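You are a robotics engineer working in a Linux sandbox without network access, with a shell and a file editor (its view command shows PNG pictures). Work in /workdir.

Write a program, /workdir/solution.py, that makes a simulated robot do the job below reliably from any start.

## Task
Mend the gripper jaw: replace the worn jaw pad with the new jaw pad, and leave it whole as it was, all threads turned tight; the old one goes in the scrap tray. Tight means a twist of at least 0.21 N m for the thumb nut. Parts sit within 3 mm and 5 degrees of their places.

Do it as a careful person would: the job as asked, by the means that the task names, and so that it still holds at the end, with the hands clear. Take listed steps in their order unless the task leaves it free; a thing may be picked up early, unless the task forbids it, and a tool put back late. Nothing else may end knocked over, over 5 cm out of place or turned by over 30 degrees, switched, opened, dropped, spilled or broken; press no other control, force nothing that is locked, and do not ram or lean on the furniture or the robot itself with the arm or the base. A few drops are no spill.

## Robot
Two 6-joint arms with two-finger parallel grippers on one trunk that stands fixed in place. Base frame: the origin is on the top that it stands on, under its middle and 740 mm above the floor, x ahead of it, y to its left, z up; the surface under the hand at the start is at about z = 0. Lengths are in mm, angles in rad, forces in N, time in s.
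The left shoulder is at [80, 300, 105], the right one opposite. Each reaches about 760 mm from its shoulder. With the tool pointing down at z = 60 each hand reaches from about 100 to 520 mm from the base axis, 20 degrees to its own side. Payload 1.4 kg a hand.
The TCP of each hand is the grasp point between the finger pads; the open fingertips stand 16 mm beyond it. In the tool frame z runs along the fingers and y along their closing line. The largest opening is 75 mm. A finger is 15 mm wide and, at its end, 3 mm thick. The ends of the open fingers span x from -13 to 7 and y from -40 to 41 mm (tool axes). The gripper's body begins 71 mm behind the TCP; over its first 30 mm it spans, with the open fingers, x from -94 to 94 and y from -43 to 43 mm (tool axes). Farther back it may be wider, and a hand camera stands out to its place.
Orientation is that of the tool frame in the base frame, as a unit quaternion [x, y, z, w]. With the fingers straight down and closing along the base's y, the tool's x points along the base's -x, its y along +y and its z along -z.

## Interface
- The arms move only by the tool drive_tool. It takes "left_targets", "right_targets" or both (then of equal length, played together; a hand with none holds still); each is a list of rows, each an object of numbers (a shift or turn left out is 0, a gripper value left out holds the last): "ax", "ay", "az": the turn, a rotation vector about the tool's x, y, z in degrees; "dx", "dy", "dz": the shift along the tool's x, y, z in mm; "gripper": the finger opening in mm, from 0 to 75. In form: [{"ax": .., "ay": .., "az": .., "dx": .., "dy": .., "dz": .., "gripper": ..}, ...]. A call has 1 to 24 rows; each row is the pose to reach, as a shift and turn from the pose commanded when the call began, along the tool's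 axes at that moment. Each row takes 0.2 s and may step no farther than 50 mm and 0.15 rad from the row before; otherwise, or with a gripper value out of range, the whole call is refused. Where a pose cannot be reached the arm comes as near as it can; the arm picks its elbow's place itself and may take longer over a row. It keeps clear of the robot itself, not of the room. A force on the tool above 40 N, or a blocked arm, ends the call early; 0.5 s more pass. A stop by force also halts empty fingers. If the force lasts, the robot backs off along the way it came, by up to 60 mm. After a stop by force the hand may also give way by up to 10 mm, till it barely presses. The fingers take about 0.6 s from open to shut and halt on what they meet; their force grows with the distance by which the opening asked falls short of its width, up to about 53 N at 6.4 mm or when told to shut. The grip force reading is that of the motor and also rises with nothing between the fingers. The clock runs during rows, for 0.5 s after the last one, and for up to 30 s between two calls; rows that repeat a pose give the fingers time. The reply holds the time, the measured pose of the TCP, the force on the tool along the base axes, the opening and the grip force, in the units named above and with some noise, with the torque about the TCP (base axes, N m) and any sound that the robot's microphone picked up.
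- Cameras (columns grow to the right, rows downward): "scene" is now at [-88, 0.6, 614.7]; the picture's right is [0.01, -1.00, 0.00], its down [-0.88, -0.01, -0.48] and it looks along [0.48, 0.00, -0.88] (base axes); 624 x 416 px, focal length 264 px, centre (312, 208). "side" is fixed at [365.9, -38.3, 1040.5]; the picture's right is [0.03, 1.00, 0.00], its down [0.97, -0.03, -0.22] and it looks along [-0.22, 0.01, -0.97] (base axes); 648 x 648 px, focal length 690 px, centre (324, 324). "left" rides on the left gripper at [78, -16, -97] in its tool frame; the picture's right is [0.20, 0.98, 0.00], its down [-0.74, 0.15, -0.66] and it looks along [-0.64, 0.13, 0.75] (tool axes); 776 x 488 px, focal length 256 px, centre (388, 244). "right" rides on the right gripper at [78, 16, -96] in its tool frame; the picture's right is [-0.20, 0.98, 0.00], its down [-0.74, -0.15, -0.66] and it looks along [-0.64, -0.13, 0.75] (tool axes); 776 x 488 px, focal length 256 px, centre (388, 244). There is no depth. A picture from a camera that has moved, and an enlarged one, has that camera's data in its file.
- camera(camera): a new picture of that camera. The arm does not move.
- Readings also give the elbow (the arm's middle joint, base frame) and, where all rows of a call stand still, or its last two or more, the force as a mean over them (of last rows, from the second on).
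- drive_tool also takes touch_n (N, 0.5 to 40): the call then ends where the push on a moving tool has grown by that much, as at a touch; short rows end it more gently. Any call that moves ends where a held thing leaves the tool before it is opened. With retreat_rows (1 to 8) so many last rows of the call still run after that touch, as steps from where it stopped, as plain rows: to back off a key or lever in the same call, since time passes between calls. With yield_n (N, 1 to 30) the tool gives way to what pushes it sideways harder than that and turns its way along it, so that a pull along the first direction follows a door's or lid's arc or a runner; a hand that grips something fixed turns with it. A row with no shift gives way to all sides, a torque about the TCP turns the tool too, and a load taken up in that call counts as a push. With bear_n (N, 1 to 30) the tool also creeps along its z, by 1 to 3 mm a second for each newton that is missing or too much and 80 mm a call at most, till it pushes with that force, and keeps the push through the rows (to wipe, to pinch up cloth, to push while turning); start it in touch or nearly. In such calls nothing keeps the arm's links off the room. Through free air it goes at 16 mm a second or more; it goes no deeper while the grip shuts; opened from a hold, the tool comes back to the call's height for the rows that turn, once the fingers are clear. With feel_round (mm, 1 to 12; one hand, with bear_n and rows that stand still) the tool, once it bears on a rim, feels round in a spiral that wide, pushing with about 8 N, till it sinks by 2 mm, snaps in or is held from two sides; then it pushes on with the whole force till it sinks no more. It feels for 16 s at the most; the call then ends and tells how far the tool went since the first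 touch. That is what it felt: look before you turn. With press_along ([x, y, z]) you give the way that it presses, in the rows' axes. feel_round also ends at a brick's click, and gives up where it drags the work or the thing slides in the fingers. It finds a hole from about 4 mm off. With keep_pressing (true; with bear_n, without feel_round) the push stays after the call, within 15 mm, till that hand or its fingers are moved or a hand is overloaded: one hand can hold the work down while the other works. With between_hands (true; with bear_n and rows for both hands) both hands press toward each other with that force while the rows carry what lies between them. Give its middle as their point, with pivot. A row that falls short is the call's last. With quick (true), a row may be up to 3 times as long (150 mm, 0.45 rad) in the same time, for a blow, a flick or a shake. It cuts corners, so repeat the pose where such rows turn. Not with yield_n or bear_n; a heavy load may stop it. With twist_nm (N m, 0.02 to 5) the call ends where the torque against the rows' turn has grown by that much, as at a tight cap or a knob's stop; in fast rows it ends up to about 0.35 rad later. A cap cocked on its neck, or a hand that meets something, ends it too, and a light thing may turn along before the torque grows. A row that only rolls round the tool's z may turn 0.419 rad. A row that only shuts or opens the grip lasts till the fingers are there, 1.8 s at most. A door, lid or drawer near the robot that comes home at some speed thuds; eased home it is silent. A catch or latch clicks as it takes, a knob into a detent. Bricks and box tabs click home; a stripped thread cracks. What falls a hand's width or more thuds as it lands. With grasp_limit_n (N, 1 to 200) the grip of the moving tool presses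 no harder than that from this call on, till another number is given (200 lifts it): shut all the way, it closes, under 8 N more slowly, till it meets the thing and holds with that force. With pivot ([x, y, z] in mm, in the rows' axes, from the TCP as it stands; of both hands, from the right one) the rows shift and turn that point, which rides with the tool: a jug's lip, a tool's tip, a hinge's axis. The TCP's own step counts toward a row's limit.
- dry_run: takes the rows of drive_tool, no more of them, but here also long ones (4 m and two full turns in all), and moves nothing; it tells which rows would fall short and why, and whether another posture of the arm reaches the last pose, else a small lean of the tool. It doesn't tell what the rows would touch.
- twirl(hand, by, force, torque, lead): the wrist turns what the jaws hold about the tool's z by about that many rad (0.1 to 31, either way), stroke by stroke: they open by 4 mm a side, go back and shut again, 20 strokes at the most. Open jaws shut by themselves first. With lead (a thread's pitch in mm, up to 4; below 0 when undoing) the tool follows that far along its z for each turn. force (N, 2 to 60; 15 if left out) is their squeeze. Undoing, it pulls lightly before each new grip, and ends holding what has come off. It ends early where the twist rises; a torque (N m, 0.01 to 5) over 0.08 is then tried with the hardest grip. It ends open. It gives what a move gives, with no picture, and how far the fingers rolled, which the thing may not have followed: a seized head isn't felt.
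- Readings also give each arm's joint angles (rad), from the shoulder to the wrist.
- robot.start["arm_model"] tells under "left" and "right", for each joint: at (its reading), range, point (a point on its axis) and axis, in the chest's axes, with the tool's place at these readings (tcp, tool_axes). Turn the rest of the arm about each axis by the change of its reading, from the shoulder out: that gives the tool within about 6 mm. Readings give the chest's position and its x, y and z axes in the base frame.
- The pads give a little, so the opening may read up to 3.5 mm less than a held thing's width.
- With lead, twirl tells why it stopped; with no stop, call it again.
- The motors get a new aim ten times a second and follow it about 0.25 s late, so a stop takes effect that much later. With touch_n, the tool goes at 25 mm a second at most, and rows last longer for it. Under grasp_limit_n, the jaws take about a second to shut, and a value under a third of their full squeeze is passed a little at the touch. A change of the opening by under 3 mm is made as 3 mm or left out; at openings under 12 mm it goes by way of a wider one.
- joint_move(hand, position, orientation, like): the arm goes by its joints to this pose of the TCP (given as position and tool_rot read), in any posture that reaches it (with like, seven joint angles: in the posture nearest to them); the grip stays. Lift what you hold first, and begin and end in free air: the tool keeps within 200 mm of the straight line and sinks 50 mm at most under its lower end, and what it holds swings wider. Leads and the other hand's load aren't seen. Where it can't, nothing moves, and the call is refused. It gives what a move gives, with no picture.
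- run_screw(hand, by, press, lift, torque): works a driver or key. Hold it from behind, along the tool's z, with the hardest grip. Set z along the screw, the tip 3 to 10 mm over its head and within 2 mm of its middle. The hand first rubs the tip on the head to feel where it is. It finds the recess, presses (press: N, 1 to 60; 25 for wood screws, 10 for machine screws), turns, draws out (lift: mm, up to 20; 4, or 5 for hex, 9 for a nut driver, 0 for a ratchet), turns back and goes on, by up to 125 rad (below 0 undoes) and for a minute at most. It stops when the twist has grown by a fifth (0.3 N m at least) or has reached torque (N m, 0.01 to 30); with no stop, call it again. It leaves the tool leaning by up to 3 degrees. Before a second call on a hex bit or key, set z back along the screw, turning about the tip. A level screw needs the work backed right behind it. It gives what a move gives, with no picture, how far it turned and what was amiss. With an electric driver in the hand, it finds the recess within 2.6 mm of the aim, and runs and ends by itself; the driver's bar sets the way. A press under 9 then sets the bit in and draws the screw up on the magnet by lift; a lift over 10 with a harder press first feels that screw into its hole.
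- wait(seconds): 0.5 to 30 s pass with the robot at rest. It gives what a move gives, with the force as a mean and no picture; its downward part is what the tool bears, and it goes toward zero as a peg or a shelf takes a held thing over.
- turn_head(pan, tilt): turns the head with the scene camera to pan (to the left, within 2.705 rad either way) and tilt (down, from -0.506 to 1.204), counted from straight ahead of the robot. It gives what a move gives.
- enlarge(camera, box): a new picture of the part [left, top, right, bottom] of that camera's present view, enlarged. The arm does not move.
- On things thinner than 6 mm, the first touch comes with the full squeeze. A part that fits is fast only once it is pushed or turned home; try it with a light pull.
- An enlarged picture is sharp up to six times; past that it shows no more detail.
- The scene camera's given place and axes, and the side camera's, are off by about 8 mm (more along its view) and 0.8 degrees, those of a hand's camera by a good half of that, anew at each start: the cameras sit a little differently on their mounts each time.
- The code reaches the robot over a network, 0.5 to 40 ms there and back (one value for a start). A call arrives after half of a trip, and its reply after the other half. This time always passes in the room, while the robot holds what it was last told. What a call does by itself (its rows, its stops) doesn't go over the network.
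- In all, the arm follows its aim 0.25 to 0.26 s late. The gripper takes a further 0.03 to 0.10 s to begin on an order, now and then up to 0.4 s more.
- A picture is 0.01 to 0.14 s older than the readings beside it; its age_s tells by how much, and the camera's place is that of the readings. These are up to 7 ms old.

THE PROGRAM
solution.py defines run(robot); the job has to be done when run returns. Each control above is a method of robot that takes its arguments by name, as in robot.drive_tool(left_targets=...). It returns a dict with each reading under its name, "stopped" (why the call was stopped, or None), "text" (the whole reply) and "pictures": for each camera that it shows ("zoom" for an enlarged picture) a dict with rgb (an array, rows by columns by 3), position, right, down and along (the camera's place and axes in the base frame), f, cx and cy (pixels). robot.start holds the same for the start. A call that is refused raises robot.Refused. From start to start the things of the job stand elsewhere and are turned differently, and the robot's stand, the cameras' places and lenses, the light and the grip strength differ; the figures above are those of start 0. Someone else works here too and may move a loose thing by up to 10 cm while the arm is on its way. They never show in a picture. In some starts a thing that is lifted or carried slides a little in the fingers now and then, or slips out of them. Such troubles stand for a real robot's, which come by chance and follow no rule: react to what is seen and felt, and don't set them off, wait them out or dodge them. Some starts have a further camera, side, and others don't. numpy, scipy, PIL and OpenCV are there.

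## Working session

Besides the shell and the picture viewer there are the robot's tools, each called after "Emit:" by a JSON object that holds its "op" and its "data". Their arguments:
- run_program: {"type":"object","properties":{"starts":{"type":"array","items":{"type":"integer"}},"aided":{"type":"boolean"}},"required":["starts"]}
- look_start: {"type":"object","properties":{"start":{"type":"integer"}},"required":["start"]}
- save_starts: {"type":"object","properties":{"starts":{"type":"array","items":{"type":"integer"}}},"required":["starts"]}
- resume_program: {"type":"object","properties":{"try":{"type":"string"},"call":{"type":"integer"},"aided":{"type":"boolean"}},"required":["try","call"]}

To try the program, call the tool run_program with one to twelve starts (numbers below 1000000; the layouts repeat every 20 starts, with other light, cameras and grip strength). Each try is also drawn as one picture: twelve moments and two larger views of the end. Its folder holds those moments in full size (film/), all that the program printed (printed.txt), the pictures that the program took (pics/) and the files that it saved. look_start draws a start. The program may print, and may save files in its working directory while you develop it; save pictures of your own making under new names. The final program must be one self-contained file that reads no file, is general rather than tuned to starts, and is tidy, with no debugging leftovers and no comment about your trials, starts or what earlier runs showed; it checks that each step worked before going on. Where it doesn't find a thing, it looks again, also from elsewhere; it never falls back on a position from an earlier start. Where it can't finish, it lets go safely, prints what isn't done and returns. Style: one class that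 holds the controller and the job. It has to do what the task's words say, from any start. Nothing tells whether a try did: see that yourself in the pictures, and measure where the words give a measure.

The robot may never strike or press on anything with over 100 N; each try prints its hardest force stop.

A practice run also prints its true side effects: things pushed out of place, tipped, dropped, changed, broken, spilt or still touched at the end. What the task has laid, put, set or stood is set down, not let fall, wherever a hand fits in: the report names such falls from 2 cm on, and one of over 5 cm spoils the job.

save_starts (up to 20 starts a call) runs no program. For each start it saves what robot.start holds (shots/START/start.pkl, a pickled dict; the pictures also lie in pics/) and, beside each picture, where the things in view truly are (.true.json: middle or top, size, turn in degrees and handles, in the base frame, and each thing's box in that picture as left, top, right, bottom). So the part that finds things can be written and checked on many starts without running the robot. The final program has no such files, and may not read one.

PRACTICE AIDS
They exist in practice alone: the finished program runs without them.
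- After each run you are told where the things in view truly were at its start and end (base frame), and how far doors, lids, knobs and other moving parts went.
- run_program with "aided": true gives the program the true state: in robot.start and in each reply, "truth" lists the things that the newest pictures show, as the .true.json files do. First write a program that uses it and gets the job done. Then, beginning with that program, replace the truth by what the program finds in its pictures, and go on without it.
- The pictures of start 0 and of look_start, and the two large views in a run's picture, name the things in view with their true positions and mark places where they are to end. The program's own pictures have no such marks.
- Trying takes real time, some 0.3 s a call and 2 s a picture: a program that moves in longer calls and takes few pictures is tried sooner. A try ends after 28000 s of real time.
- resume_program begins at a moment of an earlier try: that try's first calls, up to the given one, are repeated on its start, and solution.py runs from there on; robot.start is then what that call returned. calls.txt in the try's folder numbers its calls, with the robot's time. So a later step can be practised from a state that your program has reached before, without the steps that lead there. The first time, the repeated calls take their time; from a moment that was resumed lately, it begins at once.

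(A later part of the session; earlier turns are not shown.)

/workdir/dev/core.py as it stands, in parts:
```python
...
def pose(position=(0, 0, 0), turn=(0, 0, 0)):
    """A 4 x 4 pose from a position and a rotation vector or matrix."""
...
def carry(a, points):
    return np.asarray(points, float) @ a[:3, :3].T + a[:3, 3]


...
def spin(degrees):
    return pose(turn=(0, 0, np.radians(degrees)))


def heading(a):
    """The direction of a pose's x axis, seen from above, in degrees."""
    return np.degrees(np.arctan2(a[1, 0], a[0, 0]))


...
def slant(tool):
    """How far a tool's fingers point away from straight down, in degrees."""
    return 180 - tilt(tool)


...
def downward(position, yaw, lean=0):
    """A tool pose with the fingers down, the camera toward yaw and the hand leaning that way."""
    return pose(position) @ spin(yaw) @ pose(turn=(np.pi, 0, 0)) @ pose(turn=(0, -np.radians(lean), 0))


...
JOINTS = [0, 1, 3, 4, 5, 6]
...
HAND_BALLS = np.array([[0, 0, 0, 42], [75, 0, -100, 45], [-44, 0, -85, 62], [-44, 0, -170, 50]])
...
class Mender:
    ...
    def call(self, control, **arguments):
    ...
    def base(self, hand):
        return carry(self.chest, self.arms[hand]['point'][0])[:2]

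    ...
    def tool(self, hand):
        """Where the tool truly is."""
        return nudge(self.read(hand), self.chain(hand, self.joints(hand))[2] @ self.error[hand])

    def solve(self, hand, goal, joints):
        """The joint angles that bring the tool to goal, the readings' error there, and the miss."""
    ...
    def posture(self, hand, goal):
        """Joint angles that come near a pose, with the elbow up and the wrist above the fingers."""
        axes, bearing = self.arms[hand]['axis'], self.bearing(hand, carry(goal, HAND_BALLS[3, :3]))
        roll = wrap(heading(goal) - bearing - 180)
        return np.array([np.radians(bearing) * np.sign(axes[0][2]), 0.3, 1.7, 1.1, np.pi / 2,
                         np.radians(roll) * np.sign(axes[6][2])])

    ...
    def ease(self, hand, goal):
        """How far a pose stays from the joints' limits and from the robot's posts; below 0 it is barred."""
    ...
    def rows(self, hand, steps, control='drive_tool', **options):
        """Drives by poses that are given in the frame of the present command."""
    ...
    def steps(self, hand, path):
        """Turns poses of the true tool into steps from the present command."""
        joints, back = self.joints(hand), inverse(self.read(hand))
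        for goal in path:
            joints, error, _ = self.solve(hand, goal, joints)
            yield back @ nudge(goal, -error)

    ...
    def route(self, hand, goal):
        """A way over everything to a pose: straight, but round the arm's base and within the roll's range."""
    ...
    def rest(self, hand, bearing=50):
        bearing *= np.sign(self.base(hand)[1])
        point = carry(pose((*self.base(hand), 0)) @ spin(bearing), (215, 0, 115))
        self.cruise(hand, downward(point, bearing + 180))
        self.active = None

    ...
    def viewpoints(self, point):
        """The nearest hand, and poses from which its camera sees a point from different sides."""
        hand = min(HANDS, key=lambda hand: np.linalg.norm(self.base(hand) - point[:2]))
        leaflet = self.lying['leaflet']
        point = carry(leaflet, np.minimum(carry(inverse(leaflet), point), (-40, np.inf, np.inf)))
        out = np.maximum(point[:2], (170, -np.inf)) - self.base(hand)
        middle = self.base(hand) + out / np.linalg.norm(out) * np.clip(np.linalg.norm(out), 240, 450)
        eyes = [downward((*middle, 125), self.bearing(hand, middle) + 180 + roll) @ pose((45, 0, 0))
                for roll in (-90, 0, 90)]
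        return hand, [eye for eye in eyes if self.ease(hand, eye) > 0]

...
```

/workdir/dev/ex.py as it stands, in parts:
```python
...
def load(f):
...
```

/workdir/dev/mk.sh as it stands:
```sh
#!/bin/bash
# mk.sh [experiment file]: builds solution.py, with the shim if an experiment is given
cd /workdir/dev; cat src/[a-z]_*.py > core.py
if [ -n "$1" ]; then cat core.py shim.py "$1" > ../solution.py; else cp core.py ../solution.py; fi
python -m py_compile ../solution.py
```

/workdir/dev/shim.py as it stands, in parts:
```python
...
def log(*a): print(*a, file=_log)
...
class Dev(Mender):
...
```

Emit:
{"op": "run_program", "data": {"starts": [107,114], "aided": true}}

```text
start 107: the program ran to its end; ended at 1611 s after 1076 calls; force stops 3, the hardest at 46 N; side effects: none; picture: runs/031_start107/film.png
truly, at the start (base frame, mm): new jaw pad middle [212.0, 393.0, 13.0], turned -170.0 degrees; clamp frame middle [200.0, 70.0, 38.0], turned -90.0 degrees; thumb nut middle [200.0, 160.0, 55.0], turned -90.0 degrees; thumb nut middle [200.0, -20.0, 55.0], turned -90.0 degrees; worn jaw pad middle [200.0, 70.0, 42.0], turned -90.0 degrees; jaw scrap top [210.0, -220.0, 4.0], turned -90.0 degrees; leaflet middle [505.0, 121.0, 133.0], turned -82.0 degrees; folding rule middle [570.0, -410.0, 17.0], turned -97.0 degrees; scrap tray middle [210.0, -220.0, 18.0], turned -90.0 degrees; marker pen middle [570.0, 540.0, 9.0], turned -75.0 degrees
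truly, at the end (base frame, mm): new jaw pad middle [199.0, 70.0, 42.0], turned 90.0 degrees; clamp frame middle [199.0, 71.0, 38.0], turned -90.0 degrees; thumb nut middle [200.0, 160.0, 54.0], turned 154.0 degrees; thumb nut middle [200.0, -20.0, 55.0], turned -82.0 degrees; worn jaw pad middle [212.0, -218.0, 17.0], turned -90.0 degrees; jaw scrap top [210.0, -220.0, 4.0], turned -90.0 degrees; scrap tray middle [210.0, -220.0, 18.0], turned -90.0 degrees; folding rule middle [570.0, -410.0, 17.0], turned -97.0 degrees; marker pen middle [570.0, 540.0, 9.0], turned -75.0 degrees
Trying again: the right nut is not where it was put.
Trying again: something is in the way to the right nut.
Trying again: something is in the way to the right nut.
Trying again: something is in the way to the right nut.
Trying again: the way with the right nut was cut short.
The right nut bears 0.67 N m.
The left nut bears 0.43 N m.
The right nut bears 0.40 N m.
The jaw is mended.

start 114: the program ran to its end; ended at 1346 s after 926 calls; force stops 0; side effects: none; picture: runs/031_start114/film.png
truly, at the start (base frame, mm): new jaw pad middle [201.0, 337.0, 13.0], turned -56.0 degrees; clamp frame middle [300.0, 20.0, 38.0], turned -90.0 degrees; thumb nut middle [300.0, 110.0, 55.0], turned -90.0 degrees; thumb nut middle [300.0, -70.0, 55.0], turned -90.0 degrees; worn jaw pad middle [300.0, 20.0, 42.0], turned -90.0 degrees; jaw scrap top [310.0, -270.0, 4.0], turned -90.0 degrees; scrap tray middle [310.0, -270.0, 18.0], turned -90.0 degrees; leaflet middle [543.0, -81.0, 133.0], turned -94.0 degrees; folding rule middle [670.0, -460.0, 17.0], turned -97.0 degrees; marker pen middle [670.0, 490.0, 9.0], turned -75.0 degrees
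truly, at the end (base frame, mm): new jaw pad middle [300.0, 19.0, 42.0], turned -90.0 degrees; clamp frame middle [299.0, 20.0, 38.0], turned -90.0 degrees; thumb nut middle [300.0, 110.0, 54.0], turned -97.0 degrees; thumb nut middle [300.0, -70.0, 55.0], turned -40.0 degrees; worn jaw pad middle [313.0, -270.0, 17.0], turned -89.0 degrees; jaw scrap top [310.0, -270.0, 4.0], turned -90.0 degrees; scrap tray middle [310.0, -270.0, 18.0], turned -90.0 degrees
Trying again: the worn pad is not where it was put.
The right nut bears 0.36 N m.
The left nut bears 0.40 N m.
The right nut bears 0.35 N m.
The jaw is mended.
```

```bash
cd /workdir/runs/031_start107; grep -n -E '>>>>|!!!!|####' log.txt | cut -c1-200 | head -70
```

```text
27:>>>> anchor [199.4   66.97] [200.28  66.32] TRUE [([200.0, 70.0, 38.0], -90.0, 0)] [-10.27  -2.47]
32:#### move left nut on the table at call 41
149:#### move right nut on the table at call 157
265:!!!! mishap right nut the right nut is not where it was put
266:#### mishap at call 270
274:>>>> review ['tray'] unseen []
294:>>>> examine [291] right nut True guess [ 120. -105.] centre [ 118.33 -108.75   14.15] tilt 91 yaw 115 TRUE ([121.0, -106.0, 14.0], -64.0, 90)
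303:>>>> review ['worn pad', 'new pad', 'frame', 'left nut'] unseen []
304:#### move frame on the table at call 299
307:>>>> grasp frame left margin 10 span 52 at [-0.  0. 19.] slant 0 tool slant 0 z [ 0. -0. -1.] ease 0.36
340:#### move worn pad in the tray at call 332
346:>>>> grasp worn pad right margin 10 span 29 at [ 0.   -2.   24.33] slant 10 tool slant 10 z [ 0.    0.17 -0.98] ease 0.36
386:#### move new pad home at call 372
391:>>>> grasp new pad left margin 10 span 29 at [ 0.    1.65 22.36] slant 10 tool slant 10 z [-0.17 -0.03 -0.98] ease 0.28
429:#### move frame home at call 412
432:>>>> grasp frame left margin 10 span 52 at [-0.  0. 19.] slant 0 tool slant 1 z [-0.02  0.   -1.  ] ease 0.36
480:#### move left nut home at call 460
483:>>>> grasp left nut left margin 10 span 27 at [-0.  0. 20.] slant 0 tool slant 1 z [-0.02  0.01 -1.  ] ease 0.33
524:#### turn left nut run down at call 500
624:>>>> drag {'left': np.float64(0.08)}
625:#### move right nut home at call 598
630:>>>> grasp right nut right margin 10 span 27 at [ 0.    4.35 18.66] slant 75 tool slant 16 z [-0.25 -0.12 -0.96] ease 0.36
644:!!!! mishap right nut something is in the way to the right nut
645:#### mishap at call 615
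654:>>>> review ['tray'] unseen []
674:>>>> examine [637] right nut True guess [ 120. -105.] centre [ 118.01 -108.78   14.17] tilt 91 yaw 114 TRUE ([121.0, -106.0, 14.0], -64.0, 90)
683:>>>> review ['worn pad', 'new pad', 'frame', 'left nut'] unseen []
684:#### move right nut home at call 645
687:>>>> grasp right nut right margin 10 span 27 at [ 0.    4.35 18.66] slant 75 tool slant 16 z [-0.25 -0.12 -0.96] ease 0.36
701:!!!! mishap right nut something is in the way to the right nut
702:#### mishap at call 660
711:>>>> review ['tray'] unseen []
731:>>>> examine [682] right nut True guess [ 120. -105.] centre [ 118.33 -108.67   14.43] tilt 91 yaw 115 TRUE ([121.0, -106.0, 14.0], -64.0, 90)
740:>>>> review ['worn pad', 'new pad', 'frame', 'left nut'] unseen []
741:#### move right nut home at call 690
743:>>>> grasp right nut left margin 10 span 27 at [ 0.    4.35 18.66] slant 75 tool slant 16 z [-0.25 -0.11 -0.96] ease 0.35
761:!!!! mishap right nut something is in the way to the right nut
762:#### mishap at call 706
772:>>>> review ['tray'] unseen []
788:>>>> examine [725] right nut True guess [114. -96.] centre [113.12 -99.62  12.29] tilt 91 yaw 115 TRUE ([116.0, -97.0, 14.0], -64.0, 90)
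797:>>>> review ['worn pad', 'new pad', 'frame', 'left nut'] unseen []
798:#### move right nut home at call 733
801:>>>> grasp right nut right margin 10 span 27 at [ 0.    4.48 17.89] slant 85 tool slant 6 z [-0.1  -0.05 -0.99] ease 0.36
822:!!!! mishap right nut the way with the right nut was cut short
823:#### mishap at call 755
832:>>>> review ['tray'] unseen []
851:>>>> examine [775] right nut True guess [ 360. -189.] centre [ 363.18 -186.89   12.61] tilt 90 yaw 5 TRUE ([366.0, -182.0, 14.0], -174.0, 90)
860:>>>> review ['worn pad', 'new pad', 'frame', 'left nut'] unseen []
861:#### move right nut home at call 783
864:>>>> grasp right nut right margin 10 span 27 at [-0.    3.69 20.08] slant 55 tool slant 35 z [-0.05  0.57 -0.82] ease 0.35
913:>>>> examine [827] right nut True guess [ 105. -114.] centre [ 107.34 -115.84    9.96] tilt 0 yaw -111 TRUE ([109.0, -113.0, 12.0], -134.0, 0)
914:#### move right nut home at call 827
917:>>>> grasp right nut right margin 10 span 27 at [ 0.  0. 20.] slant 0 tool slant 0 z [ 0.01 -0.   -1.  ] ease 0.33
964:#### turn right nut run down at call 870
1055:>>>> drag {'left': np.float64(0.08), 'right': np.float64(0.065)}
1056:#### turn right nut snug at call 960
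1123:>>>> drag {'left': np.float64(0.08), 'right': np.float64(0.065)}
1124:#### turn left nut tight at call 1026
1141:>>>> drag {'left': np.float64(0.08), 'right': np.float64(0.065)}
1142:#### turn right nut tight at call 1042
1159:>>>> drag {'left': np.float64(0.08), 'right': np.float64(0.065)}
1179:>>>> review ['tray', 'worn pad', 'new pad', 'frame', 'left nut', 'right nut'] unseen []
```

```bash
cd /workdir/runs/031_start107; sed -n '240,266p;625,646p;743,762p;801,824p' log.txt | cut -c1-420
```

```text
248 t433 line<unscrew<take r x1  at [199.94 -25.34  68.44] yaw -20 sl 0 F [-0.1, 6.0, 0.5] M [-0.17, -0.16, -0.02] w 26.3 
249 t434 grip<release<grip_nut r x1 {'grasp_limit_n': 200, 'g': 44} at [199.96 -25.44  68.74] yaw -20 sl 0 F [0.2, 0.1, -0.7] M [0.02, -0.01, 0.03] w 44.4 
250 t439 stroke<grip_nut<unscrew r x24  at [199.53 -23.84  68.7 ] yaw 146 sl 0 F [2.1, 3.8, 0.6] M [-0.08, -0.01, 0.05] w 44.4 
      [252:0] look fit fixture share 0.91 moved [-0.02  0.02  0.06] [-0.09 -0.06 -0.03]
      [252:1] refit fit right nut share 0.88 moved [-0.39 -0.91  0.58] [ 0.49  0.39 -0.  ] centre [198.98 -24.68  61.39] tilt 1 [ 0.39 -0.49] yaw -0.6 TRUE ([200.0, -20.0, 62.0], -127.0, 0)
253 t441 grip<grip_nut<unscrew r x1 {'grasp_limit_n': 200, 'g': 0} at [199.1  -25.02  68.17] yaw 146 sl 0 F [0.2, 1.5, 0.7] M [-0.2, 0.16, 0.05] w 27.0 
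254 t447 stroke<unscrew<take r x24  at [199.3  -24.26  69.35] yaw -20 sl 0 F [-0.2, 3.8, 0.1] M [0.02, -0.03, -0.07] w 27.0 
255 t448 line<unscrew<take r x6 {'touch_n': 9} at [199.33 -23.24  78.79] yaw -20 sl 0 F [0.3, -0.1, -1.2] M [0.06, -0.02, -0.06] w 27.0 
256 t449 rise<take<move r x1  at [199.43 -24.38  90.21] yaw -20 sl 0 F [-1.1, 0.3, -3.5] M [0.11, -0.03, -0.01] w 27.0 
      [258:0] look fit fixture share 0.73 moved [ 0.24 -1.97  0.51] [0.28 0.16 0.36]
      [258:1] check_hold fit right nut share 0.81 moved [0.54 0.06 0.83] [-0.43 -1.06  0.  ] centre [199.85 -22.47  82.82] tilt 1 [-0.96  0.58] yaw -110.5 TRUE ([200.0, -19.0, 83.0], 66.0, 1)
259 t455 cruise<bring<bring r x22  at [ 101.41 -116.74   89.54] yaw -149 sl 2 F [1.1, 1.8, 0.3] M [0.05, 0.01, 0.02] w 26.6 
      [261:0] look fit fixture share 0.89 moved [0.19 2.47 1.35] [ 0.92 -0.03 -0.03]
      [261:1] check_hold fit right nut share 0.79 moved [-0.45 -0.58  0.06] [0.03 0.05 0.  ] centre [ 101.39 -119.51   80.59] tilt 0 [-0.2   0.43] yaw 120.5 TRUE ([102.0, -115.0, 83.0], -65.0, 1)
      [261:2] check_hold fit right nut share 0.79 moved [-0.45 -0.57  5.05] [0.01 0.08 0.  ] centre [ 101.4  -119.5    80.58] tilt 0 [-0.17  0.44] yaw 120.5 TRUE ([102.0, -115.0, 83.0], -65.0, 1)
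262 t458 line<settle<hover r x3 {'touch_n': 15} at [  99.9  -121.87   34.82] yaw -150 sl 1 F [-1.5, -3.7, -0.8] M [-0.07, 0.04, 0.01] w 26.6 
263 t459 line<settle<hover r x1 {'touch_n': 15} at [  99.57 -119.81   32.97] yaw -150 sl 1 F [-0.3, -0.4, 0.4] M [0.0, 0.01, 0.01] w 26.6 
      [265:0] look fit fixture share 0.77 moved [-0.61  0.21 -0.59] [-0.07  0.14  0.08]
      [265:1] check_hold fit right nut share 0.77 moved [ 0.1  -0.26  0.04] [-0.01  0.11  0.  ] centre [  99.54 -120.65   26.52] tilt 1 [-0.12  0.5 ] yaw 120.2 TRUE ([101.0, -117.0, 28.0], -66.0, 1)
      [265:2] check_hold fit right nut share 0.78 moved [ 0.1  -0.26  5.04] [-0.01  0.11  0.  ] centre [  99.55 -120.65   26.51] tilt 1 [-0.12  0.5 ] yaw 120.2 TRUE ([101.0, -117.0, 28.0], -66.0, 1)
266 t462 press<set_down<lay_aside r x6 {'bear_n': 3, 'press_along': [0.019660103431690782, 0.00948499062977944, 0.9997617292564304]} at [ 100.91 -119.71   23.84] yaw -150 sl 1 F [0.1, -0.7, -0.1] M [-0.04, 0.01, -0.01] w 26.6 
267 t462 grip<release<let_go r x1 {'grasp_limit_n': 200, 'g': 44} at [ 100.81 -119.81   23.74] yaw -150 sl 1 F [-0.4, 0.0, -0.2] M [-0.02, -0.02, 0.01] w 43.7 
268 t464 rise<move<move r x2  at [ 100.1  -120.39   51.53] yaw -150 sl 1 F [0.7, 0.7, -3.3] M [0.08, 0.0, 0.04] w 43.7 
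      [270:0] look fit fixture share 0.93 moved [-0.02 -0.55 -0.02] [-0.23  0.1  -0.15]
      [270:1] refit fit right nut share 0.26 moved [2.03 3.   0.71] [-0.02  0.09  0.02] centre [ 102.45 -117.41   17.48] tilt 1 [-0.03  0.51] yaw 120.1 TRUE ([121.0, -106.0, 14.0], -64.0, 90)
!!!! mishap right nut the right nut is not where it was put
#### mishap at call 270
#### move right nut home at call 598
599 t907 rise<cruise<rest l x2  at [202.16 158.01  96.58] yaw 59 sl 1 F [-0.7, 0.1, -1.0] M [-0.07, 0.01, -0.06] w 44.0 
600 t912 cruise<rest<use l x24  at [215.25 442.01 115.16] yaw -148 sl 0 F [-2.8, -3.2, -2.7] M [-0.04, -0.11, -0.03] w 44.0 
601 t914 cruise<rest<use l x3  at [198.77 464.05 114.57] yaw -130 sl 0 F [-2.2, -3.5, -2.4] M [-0.02, -0.01, 0.01] w 44.0 
602 dry_run every row is in reach
>>>> grasp right nut right margin 10 span 27 at [ 0.    4.35 18.66] slant 75 tool slant 16 z [-0.25 -0.12 -0.96] ease 0.36
603 t919 cruise<approach<approach r x23  at [ 132.08 -102.91   98.15] yaw -155 sl 16 F [0.3, -0.8, -0.4] M [0.03, -0.06, 0.04] w 46.2 
      [605:0] look fit fixture share 0.97 moved [-1.3  -1.33 -0.28] [ 0.1   0.41 -0.1 ]
      [605:1] refit fit right nut share 0.70 moved [-0.59 -0.64 -1.25] [ 0.64 -1.22  0.04] centre [ 117.74 -109.39   13.19] tilt 90 [51.75 24.6 ] yaw 115.4 TRUE ([121.0, -106.0, 14.0], -64.0, 90)
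606 dry_run every row is in reach
607 t923 line<settle<approach r x3 {'touch_n': 20} at [ 127.14 -104.95   40.75] yaw -154 sl 15 F [1.0, 0.9, 0.8] M [-0.04, 0.01, 0.01] w 46.2 
      [609:0] look fit fixture share 0.97 moved [-0.3   0.71  0.16] [0.31 0.01 0.01]
      [609:1] refit fit right nut share 0.71 moved [-0.39 -0.43  1.73] [-1.25  1.04 -0.94] centre [ 117.43 -110.     14.62] tilt 91 [52.14 23.74] yaw 114.5 TRUE ([121.0, -106.0, 14.0], -64.0, 90)
610 t924 line<settle<approach r x1 {'touch_n': 20} at [ 125.31 -104.88   30.37] yaw -155 sl 15 F [-0.7, -4.7, 10.7] M [0.88, -0.78, -0.23] w 45.9 
611 t926 line<settle<approach r x1 {'touch_n': 20} at [ 124.48 -103.67   29.05] yaw -155 sl 15 F [-0.3, -6.4, 22.4] M [1.84, -1.66, -0.43] w 45.9 
612 t927 line<settle<approach r x1 {'touch_n': 20} at [ 123.4  -105.57   26.2 ] yaw -155 sl 16 F [-0.6, -8.0, 29.5] M [2.34, -2.16, -0.53] w 45.9 
      [614:0] look fit fixture share 1.00 moved [-2.45 -1.17 -2.3 ] [-0.36  0.48  0.26]
      [614:1] refit fit right nut share 0.66 moved [ 0.73  0.28 -2.86] [-0.6  -0.2  -0.85] centre [ 118.23 -109.88   11.74] tilt 91 [52.49 22.95] yaw 113.6 TRUE ([121.0, -106.0, 14.0], -64.0, 90)
615 t928 line<settle<approach r x1 {'touch_n': 20} at [ 124.04 -106.86   35.29] yaw -155 sl 16 F [-0.2, -1.0, 3.1] M [-0.1, 0.04, 0.0] w 46.2 stops so far: 1, the hardest at 40 N | stopped in row 1 (right hand): the force on the tool passed its limit at 40 N (the readings are from after the stop); the commanded pose is now the me
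!!!! mishap right nut something is in the way to the right nut
#### mishap at call 615
616 t930 grip<release<draw_back r x1 {'grasp_limit_n': 200, 'g': 44} at [ 125.52 -104.52   33.37] yaw -155 sl 15 F [-0.7, -1.0, 5.8] M [0.61, -0.48, -0.13] w 42.9 stops so far: 1, the hardest at 40 N
>>>> grasp right nut left margin 10 span 27 at [ 0.    4.35 18.66] slant 75 tool slant 16 z [-0.25 -0.11 -0.96] ease 0.35
692 t1042 cruise<approach<approach l x24  at [146.37  39.99  97.01] yaw -173 sl 12 F [-0.6, 1.6, -0.8] M [0.01, -0.02, -0.04] w 44.0 stops so far: 2, the hardest at 46 N
693 t1044 cruise<approach<approach l x8  at [ 133.25 -103.5    98.68] yaw -155 sl 16 F [-3.2, 6.2, -2.4] M [-0.03, -0.05, -0.01] w 44.0 stops so far: 2, the hardest at 46 N
      [695:0] look fit fixture share 0.95 moved [-1.69  0.08 -0.88] [ 0.01  0.52 -0.03]
      [695:1] refit fit right nut share 0.63 moved [-1.12  0.65 -2.37] [-1.2  -1.2   0.54] centre [ 117.17 -107.93   12.17] tilt 90 [51.86 24.35] yaw 115.2 TRUE ([121.0, -106.0, 14.0], -64.0, 90)
696 dry_run every row is in reach
697 t1047 line<settle<approach l x3 {'touch_n': 20} at [ 127.69 -102.53   39.21] yaw -156 sl 16 F [-1.3, 1.4, 1.1] M [0.06, 0.05, -0.03] w 44.0 stops so far: 2, the hardest at 46 N
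      [699:0] look fit fixture share 0.57 moved [-0.69  1.16 -0.16] [0.11 0.04 0.27]
      [699:1] look fit fixture share 0.57 moved [-0.57  1.56 -0.75] [0.22 0.09 0.2 ]
      [699:2] refit fit right nut share 0.61 moved [-1.01  0.09  3.36] [-1.11  0.6  -0.5 ] centre [ 116.2  -107.93   15.32] tilt 91 [52.06 23.88] yaw 114.7 TRUE ([121.0, -106.0, 14.0], -64.0, 90)
700 t1049 line<settle<approach l x1 {'touch_n': 20} at [ 126.69 -104.74   33.24] yaw -155 sl 16 F [3.0, -2.4, 9.7] M [0.87, -0.64, -0.12] w 44.0 stops so far: 2, the hardest at 46 N
701 t1050 line<settle<approach l x1 {'touch_n': 20} at [ 126.52 -105.15   33.97] yaw -156 sl 16 F [3.6, -0.6, 16.6] M [1.41, -1.14, -0.08] w 44.0 stops so far: 2, the hardest at 46 N
702 t1052 line<settle<approach l x1 {'touch_n': 20} at [ 126.3  -105.21   33.97] yaw -156 sl 16 F [-0.9, 4.6, 22.5] M [1.76, -1.77, 0.05] w 44.0 stops so far: 2, the hardest at 46 N
      [704:0] look fit fixture share 0.52 moved [-1.73  1.22 -0.8 ] [0.03 0.19 0.32]
      [704:1] look fit fixture share 0.48 moved [-1.96  1.6  -1.29] [0.04 0.31 0.32]
      [704:2] refit fit right nut share 0.56 moved [-1.44  0.06 -1.25] [-0.58  0.6  -0.21] centre [ 114.77 -107.91   13.91] tilt 92 [52.13 23.67] yaw 114.5 TRUE ([121.0, -106.0, 14.0], -64.0, 90)
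705 t1053 line<settle<approach l x1 {'touch_n': 20} at [ 125.61 -104.54   29.03] yaw -156 sl 16 F [0.8, 4.1, 29.8] M [2.45, -2.25, 0.1] w 44.0 stops so far: 2, the hardest at 46 N
706 t1055 line<settle<approach l x1 {'touch_n': 20} at [128.59 -96.88  33.55] yaw -155 sl 14 F [1.8, -2.2, 2.0] M [0.21, -0.04, 0.05] w 44.0 stops so far: 3, the hardest at 46 N | stopped in row 1 (left hand): the force on the tool passed its limit at 42 N (the readings are from after the stop); the commanded pose is now the mea
!!!! mishap right nut something is in the way to the right nut
#### mishap at call 706
>>>> grasp right nut right margin 10 span 27 at [ 0.    4.48 17.89] slant 85 tool slant 6 z [-0.1  -0.05 -0.99] ease 0.36
736 t1101 cruise<approach<approach r x23  at [121.3  -96.31  96.59] yaw -155 sl 6 F [1.2, 3.3, 0.3] M [0.02, -0.12, -0.02] w 44.0 stops so far: 3, the hardest at 46 N
      [738:0] look fit fixture share 0.97 moved [-0.55 -0.51  0.63] [ 0.61 -0.11 -0.1 ]
      [738:1] refit fit right nut share 0.81 moved [ 0.3  -1.48  0.45] [-0.67 -0.12 -0.09] centre [ 113.43 -101.13   12.71] tilt 91 [51.94 24.15] yaw 114.9 TRUE ([116.0, -97.0, 14.0], -64.0, 90)
739 dry_run every row is in reach
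740 t1104 line<settle<approach r x3 {'touch_n': 20} at [119.83 -97.64  41.66] yaw -155 sl 6 F [-0.3, -2.4, 1.4] M [-0.02, -0.01, -0.02] w 44.0 stops so far: 3, the hardest at 46 N
      [742:0] look fit fixture share 0.94 moved [-0.39  1.3  -0.09] [ 0.35 -0.01  0.04]
      [742:1] refit fit right nut share 0.71 moved [ 0.15  0.47 -0.24] [-0.47 -0.95 -0.63] centre [ 113.64 -100.78   12.61] tilt 91 [52.22 23.57] yaw 114.3 TRUE ([116.0, -97.0, 14.0], -64.0, 90)
743 t1106 line<settle<approach r x1 {'touch_n': 20} at [117.78 -98.5   17.72] yaw -156 sl 6 F [1.1, -1.1, 3.3] M [0.13, -0.06, -0.01] w 44.0 stops so far: 3, the hardest at 46 N
744 t1107 line<settle<approach r x1 {'touch_n': 20} at [118.06 -98.79  17.74] yaw -156 sl 6 F [-1.2, -3.7, 1.8] M [0.09, -0.04, 0.0] w 44.0 stops so far: 3, the hardest at 46 N
745 t1108 line<settle<approach r x1 {'touch_n': 20} at [118.23 -98.68  17.63] yaw -156 sl 6 F [-1.3, -1.6, 2.2] M [0.1, -0.03, -0.01] w 44.0 stops so far: 3, the hardest at 46 N
      [747:0] look fit fixture share 0.96 moved [-0.87  0.87 -0.38] [ 0.23 -0.01  0.13]
      [747:1] refit fit right nut share 0.69 moved [ 0.03 -0.52 -0.25] [-0.77 -1.45  0.24] centre [ 113.65 -101.26   12.58] tilt 90 [52.13 23.78] yaw 114.5 TRUE ([116.0, -97.0, 14.0], -64.0, 90)
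748 t1109 line<settle<approach r x1 {'touch_n': 20} at [118.52 -99.2   18.87] yaw -156 sl 6 F [2.8, -1.9, 2.8] M [0.22, 0.03, 0.03] w 44.0 stops so far: 3, the hardest at 46 N
749 t1110 line<settle<approach r x1 {'touch_n': 20} at [118.73 -98.81  18.46] yaw -156 sl 6 F [1.4, -0.8, 5.7] M [0.13, 0.03, -0.03] w 44.0 stops so far: 3, the hardest at 46 N
750 t1112 grip<pick<take r x1 {'grasp_limit_n': 200, 'g': 0} at [118.19 -96.76  17.98] yaw -156 sl 5 F [0.3, -1.4, 4.8] M [-0.01, 0.0, 0.05] w 26.6 stops so far: 3, the hardest at 46 N
751 t1113 rise<take<move r x4  at [118.39 -96.77  89.8 ] yaw -156 sl 6 F [0.4, -0.8, -1.6] M [0.14, 0.07, 0.0] w 26.6 stops so far: 3, the hardest at 46 N
752 t1114 rise<take<move r x1  at [117.63 -96.59  99.69] yaw -156 sl 6 F [0.0, 1.2, -3.1] M [0.12, 0.02, -0.01] w 26.6 stops so far: 3, the hardest at 46 N
753 dry_run every row is in reach
754 t1119 cruise<turn_up<move r x16  at [ 366.25 -184.33  107.05] yaw 120 sl 40 F [-2.4, -2.9, -2.6] M [0.06, 0.0, 0.03] w 26.6 stops so far: 3, the hardest at 46 N
755 t1122 line<settle<turn_up r x3 {'touch_n': 15} at [ 366.51 -188.55   43.88] yaw 120 sl 40 F [-0.2, -0.1, 0.6] M [0.01, 0.0, 0.03] w 0.0 stops so far: 3, the hardest at 46 N | stopped in row 3 (right hand): the held thing left the tool; the commanded pose is now the measured one
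!!!! mishap right nut the way with the right nut was cut short
#### mishap at call 755
756 t1123 grip<release<draw_back r x1 {'grasp_limit_n': 200, 'g': 44} at [ 366.45 -188.3    44.08] yaw 121 sl 40 F [0.1, 0.1, 1.0] M [0.0, 0.0, 0.03] w 44.4 stops so far: 3, the hardest at 46 N
```

```bash
cd /workdir/runs/030_start107; ls film; awk '$2>930 && $2<1075' calls.txt | tr '\n' ';' | sed 's/ s drive_tool/ d/g; s/ s camera/ c/g; s/ s enlarge/ e/g'; ls pics | tail -n 420 | head -n 30 | tr '\n' ' '; cat pics/$(ls pics | grep json | tail -1)
```

```text
00_0s.png
01_505s.png
02_1064s.png
03_1147s.png
04_1243s.png
05_1285s.png
06_1331s.png
07_1375s.png
08_1391s.png
09_1422s.png
10_1438s.png
11_1466s.png
626 931.0 d;627 934.1 d;628 939.7 d;629 940.9 d;630 941.1 s dry_run;631 946.6 d;632 946.6 c;633 946.7 e;634 947.1 s dry_run;635 950.1 d;636 950.1 c;637 950.2 e;638 952.0 d;639 952.0 c;640 952.1 e;641 953.3 d;642 954.1 d;643 954.8 d;644 956.5 d;645 957.8 d;646 958.8 d;647 964.3 d;648 964.4 c;649 964.9 e;650 965.3 e;651 965.7 c;652 965.9 c;653 966.0 e;654 972.5 d;655 974.2 d;656 974.3 c;657 974.4 e;658 979.4 d;659 979.4 c;660 979.5 e;661 984.1 d;662 984.1 c;663 984.2 e;664 991.8 d;665 993.4 d;666 995.8 c;667 995.9 e;668 996.2 c;669 996.2 e;670 996.6 c;671 996.7 e;672 997.1 c;673 997.2 e;674 998.9 d;675 999.1 s dry_run;676 1004.4 d;677 1007.0 d;678 1007.0 c;679 1007.1 e;680 1007.5 s dry_run;681 1010.6 d;682 1011.3 d;683 1011.4 c;684 1011.4 e;685 1013.1 d;686 1013.9 d;687 1014.6 d;688 1014.7 c;689 1014.8 e;690 1015.8 d;691 1016.6 d;692 1017.4 d;693 1018.3 d;694 1019.7 d;695 1020.5 d;696 1020.9 s dry_run;697 1021.1 s dry_run;698 1024.5 d;699 1027.8 d;700 1029.6 d;701 1030.5 d;702 1031.6 d;703 1032.5 d;704 1034.1 d;705 1034.1 c;706 1034.3 c;707 1034.4 e;708 1036.5 d;709 1036.5 c;710 1036.6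 e;711 1038.9 d;712 1039.0 c;713 1039.1 e;714 1041.7 d;715 1041.7 c;716 1041.8 e;717 1044.8 d;718 1050.2 d;719 1050.3 s dry_run;720 1050.4 s dry_run;721 1050.6 s dry_run;722 1050.8 s dry_run;723 1051.7 d;724 1052.0 s dry_run;725 1057.5 d;726 1059.9 d;727 1059.9 c;728 1060.0 e;729 1061.1 d;730 1061.9 d;731 1064.1 d;732 1064.2 c;733 1064.6 e;734 1065.0 e;735 1065.2 c;736 1065.5 c;737 1065.5 e;738 1067.7 d;739 1067.7 c;740 1067.8 e;741 1070.2 d;742 1070.3 c;743 1070.4 e;744 1073.0 d;745 1073.0 c;746 1073.1 e;513_zoom.json 513_zoom.png 519_left.json 519_left.png 520_zoom.json 520_zoom.png 522_left.json 522_left.png 523_zoom.json 523_zoom.png 528_left.json 528_left.png 529_zoom.json 529_zoom.png 535_left.json 535_left.png 536_zoom.json 536_zoom.png 541_left.json 541_left.png 542_zoom.json 542_zoom.png 545_left.json 545_left.png 546_zoom.json 546_zoom.png 550_left.json 550_left.png 551_zoom.json 551_zoom.png {"position": [-92.0, 0.1, 615.9], "right": [0.0015, -1.0, 0.0], "down": [-0.8907, -0.0013, -0.4547], "along": [0.4547, 0.0007, -0.8907], "f": 1584.1, "cx": 710.2, "cy": 225.8, "age_s": 0.051}
```

```bash
cd /workdir/runs/030_start107; ls pics | grep -E '^(6[3-9]|7[0-4])[0-9]_' | grep png | tr '\n' ' '; python - <<'E'
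import cv2, numpy as np, glob, json
fs=[f for f in sorted(glob.glob('pics/*.png')) if f.split('/')[1][:3].isdigit() and 630<=int(f.split('/')[1].split('_')[0])<=745 and 'zoom' not in f]
ims=[]
for f in fs:
    im=cv2.resize(cv2.imread(f),(388,244)); j=json.load(open(f[:-4]+'.json'))
    cv2.putText(im,f.split('/')[1]+' '+str(np.round(j['position']).astype(int)),(3,14),0,0.45,(0,255,0),1); ims.append(im)
while len(ims)%4: ims.append(ims[0]*0)
cv2.imwrite('/tmp/a.png',np.vstack([np.hstack(ims[i:i+4]) for i in range(0,len(ims),4)]))
E
```

```text
630_zoom.png 635_left.png 636_zoom.png 644_left.png 645_zoom.png 652_left.png 653_zoom.png 661_left.png 662_zoom.png 670_left.png 671_zoom.png 682_right.png 683_zoom.png 686_right.png 687_zoom.png 689_right.png 690_zoom.png 699_scene.png 700_zoom.png 701_zoom.png 702_scene.png 703_scene.png 704_zoom.png 707_right.png 708_zoom.png 710_right.png 711_zoom.png 713_right.png 714_zoom.png 717_scene.png 718_zoom.png 719_scene.png 720_zoom.png 721_scene.png 722_zoom.png 723_scene.png 724_zoom.png 729_right.png 730_zoom.png 734_right.png 735_zoom.png 739_right.png 740_zoom.png 
```

View /tmp/a.png

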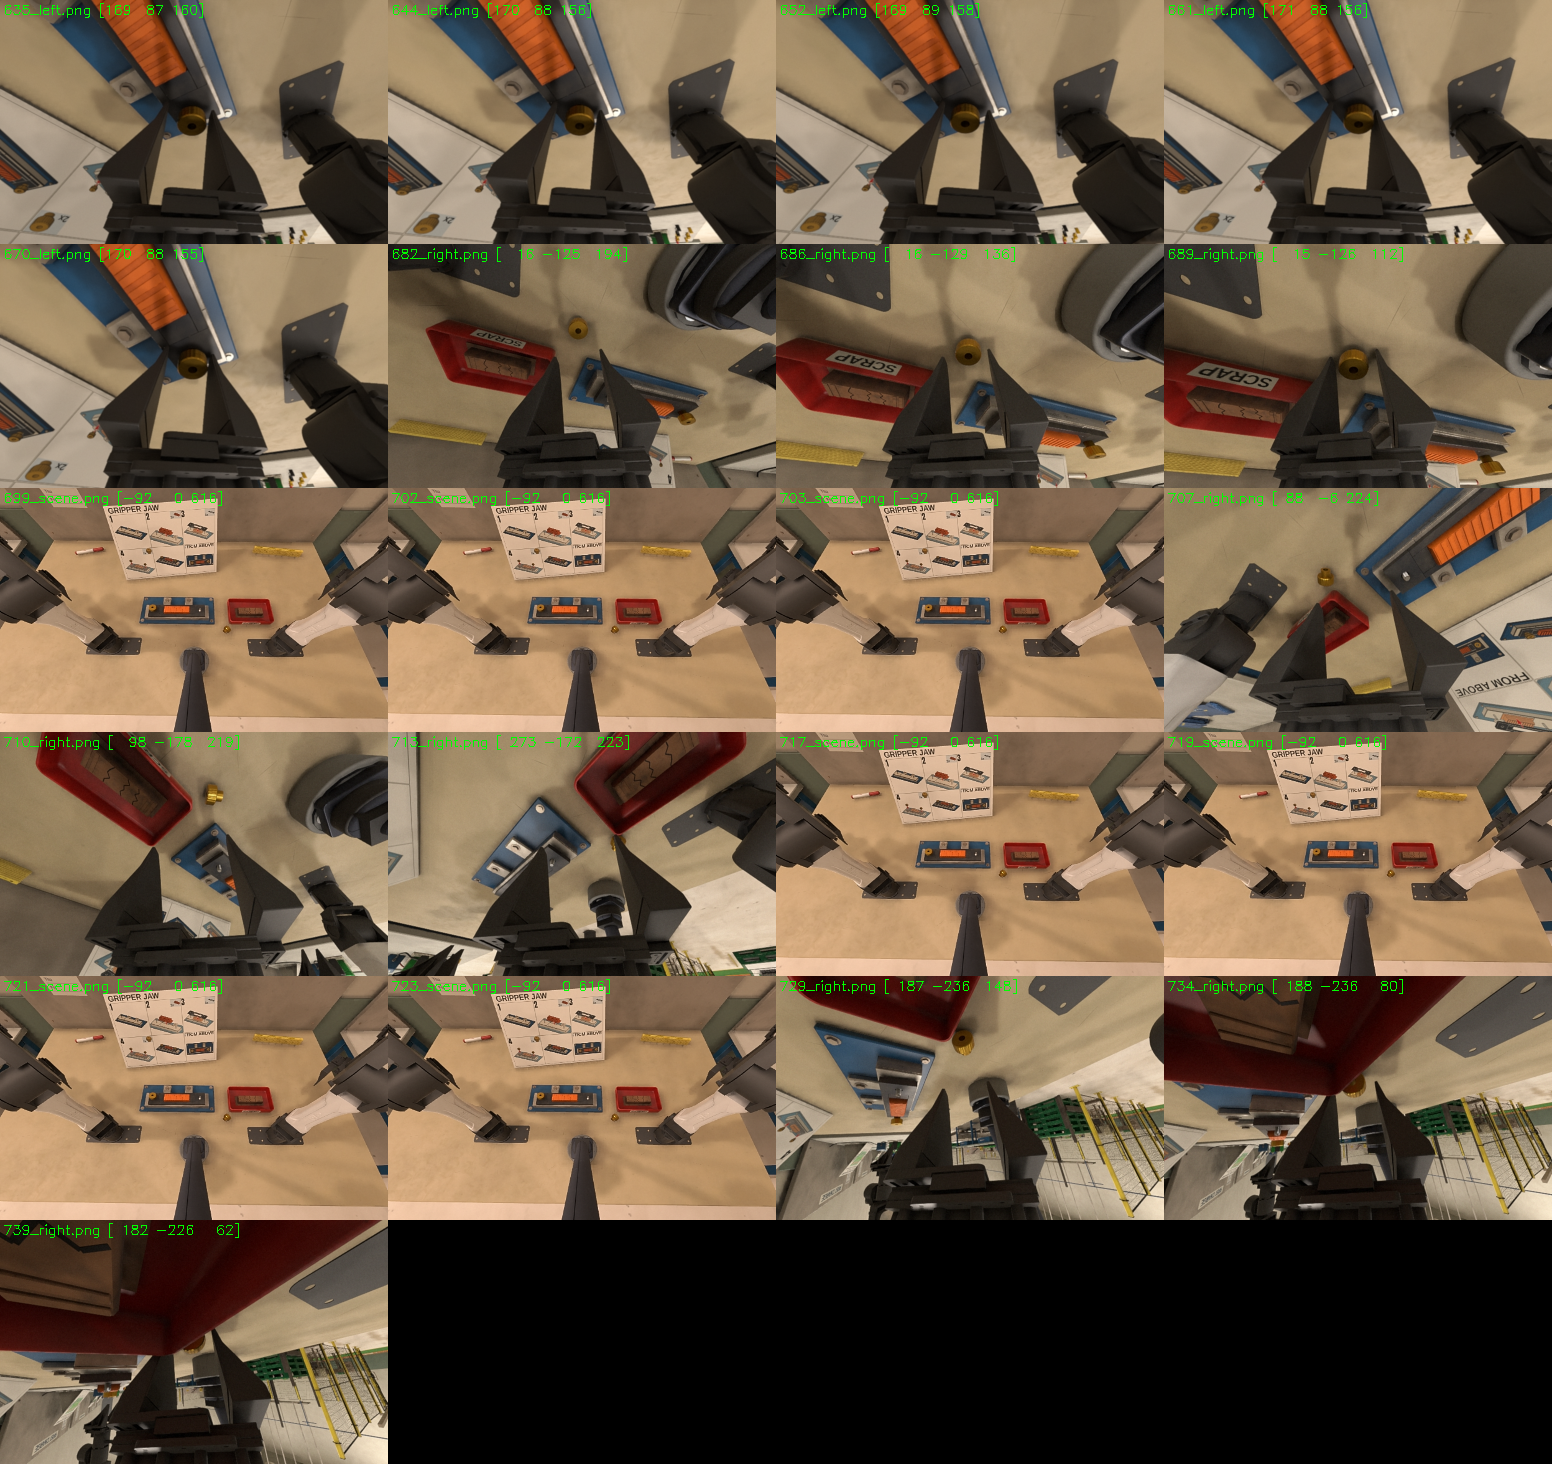

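```bash
cd /workdir/runs/030_start107; cat > /workdir/dev/pm.py <<'E'
import cv2, numpy as np, glob, json, sys
run,a,b=sys.argv[1],int(sys.argv[2]),int(sys.argv[3]); sk=sys.argv[4] if len(sys.argv)>4 else 'zoom'
num=lambda f:int(f.split('/')[-1].split('_')[0])
fs=sorted([f for f in glob.glob(f'/workdir/runs/{run}/pics/*.png') if a<=num(f)<=b and sk not in f],key=num)
ims=[]
for f in fs:
    im=cv2.resize(cv2.imread(f),(388,244)); j=json.load(open(f[:-4]+'.json'))
    cv2.putText(im,f.split('/')[-1]+' '+str(np.round(j['position']).astype(int)),(3,14),0,0.45,(0,255,0),1); ims.append(im)
while len(ims)%4: ims.append(ims[0]*0)
cv2.imwrite('/tmp/a.png',np.vstack([np.hstack(ims[i:i+4]) for i in range(0,len(ims),4)]))
E
python /workdir/dev/pm.py 030_start107 741 810
```

```text
(no output)
```

View /tmp/a.png

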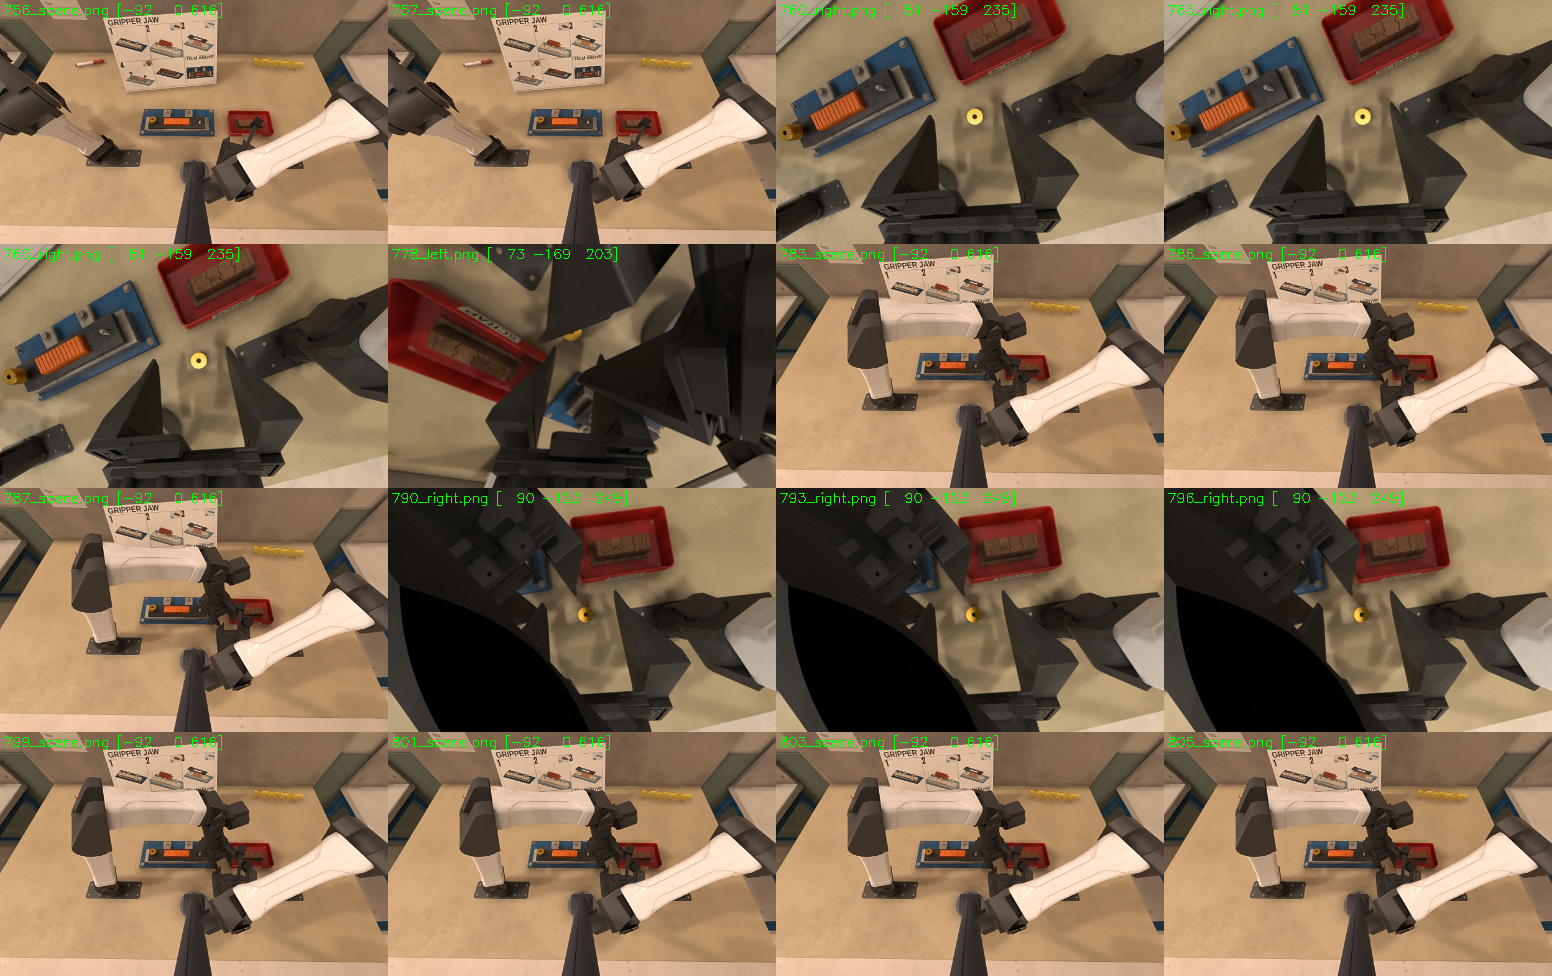

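```bash
cd /workdir/dev; cat > x15.py <<'E'
def run(robot):
    st = pickle.load(open('/workdir/shots/7/start.pkl', 'rb'))
    s = Dev(robot, '/workdir/runs/031_start107/state_598.pkl')
    s.held = {}; s.active = 'right'
    r = s.call('wait', seconds=0.5)
    log('joints', r['right_joint angles'], 'elbow', r['right_elbow'], 'pos', r['right_position'], r['right_tool_rot'])
    h = 'right'; t = s.tool(h); log(t, 'ease', s.ease(h, t), 'balls', carry(t, HAND_BALLS[:, :3]))
    for d in ((20,0,0),(-20,0,0),(0,20,0),(0,-20,0),(0,0,20),(0,0,-20)):
        r = s.rows(h, s.steps(h, [pose(np.array(d)*k) @ t for k in (0.25, 1, 2)]), 'dry_run'); log(d, r['text'])
    point = carry(pose((*s.base(h), 0)) @ spin(-50), (215, 0, 115)); goal = downward(point, -50 + 180)
    path = s.route(h, goal)
    for p in path: log('  way', p[:3, 3], heading(p), slant(p), carry(p, HAND_BALLS[3, :3]))
    r = s.rows(h, s.steps(h, path[:24]), 'dry_run'); log(r['text'])
    s.rest(h); log(s.now['text'])
    log('joints', s.now['right_joint angles'])
    j = s.solve(h, goal, s.posture(h, goal))[0]; like = np.zeros(7); like[JOINTS] = j
    try:
        r = s.call('joint_move', hand=h, position=goal[:3, 3].tolist(), orientation=Rotation.from_matrix(goal[:3, :3]).as_quat().tolist(), like=like.tolist()); log(r['text'])
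    except RuntimeError as e: log(e)
E
./mk.sh x15.py
```

```text
(no output)
```

Emit:
{"op": "resume_program", "data": {"try": "030_start107", "call": 704}}

```text
start 107: the program ran to its end; ended at 1039 s after 10 calls; force stops 0; side effects: none; picture: runs/032_start107/film.png
truly, at the start (base frame, mm): new jaw pad middle [212.0, 393.0, 13.0], turned -170.0 degrees; clamp frame middle [200.0, 70.0, 38.0], turned -90.0 degrees; thumb nut middle [200.0, 160.0, 55.0], turned -90.0 degrees; thumb nut middle [200.0, -20.0, 55.0], turned -90.0 degrees; worn jaw pad middle [200.0, 70.0, 42.0], turned -90.0 degrees; jaw scrap top [210.0, -220.0, 4.0], turned -90.0 degrees; leaflet middle [505.0, 121.0, 133.0], turned -82.0 degrees; folding rule middle [570.0, -410.0, 17.0], turned -97.0 degrees; scrap tray middle [210.0, -220.0, 18.0], turned -90.0 degrees; marker pen middle [570.0, 540.0, 9.0], turned -75.0 degrees
truly, at the end (base frame, mm): new jaw pad middle [200.0, 69.0, 42.0], turned 90.0 degrees; clamp frame middle [200.0, 70.0, 38.0], turned -90.0 degrees; thumb nut middle [200.0, 160.0, 54.0], turned 145.0 degrees; thumb nut middle [99.0, -137.0, 12.0], turned -73.0 degrees; worn jaw pad middle [209.0, -222.0, 17.0], turned -90.0 degrees; jaw scrap top [210.0, -220.0, 4.0], turned -90.0 degrees; scrap tray middle [210.0, -220.0, 18.0], turned -90.0 degrees; folding rule middle [570.0, -410.0, 17.0], turned -97.0 degrees; marker pen middle [570.0, 540.0, 9.0], turned -75.0 degrees
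```

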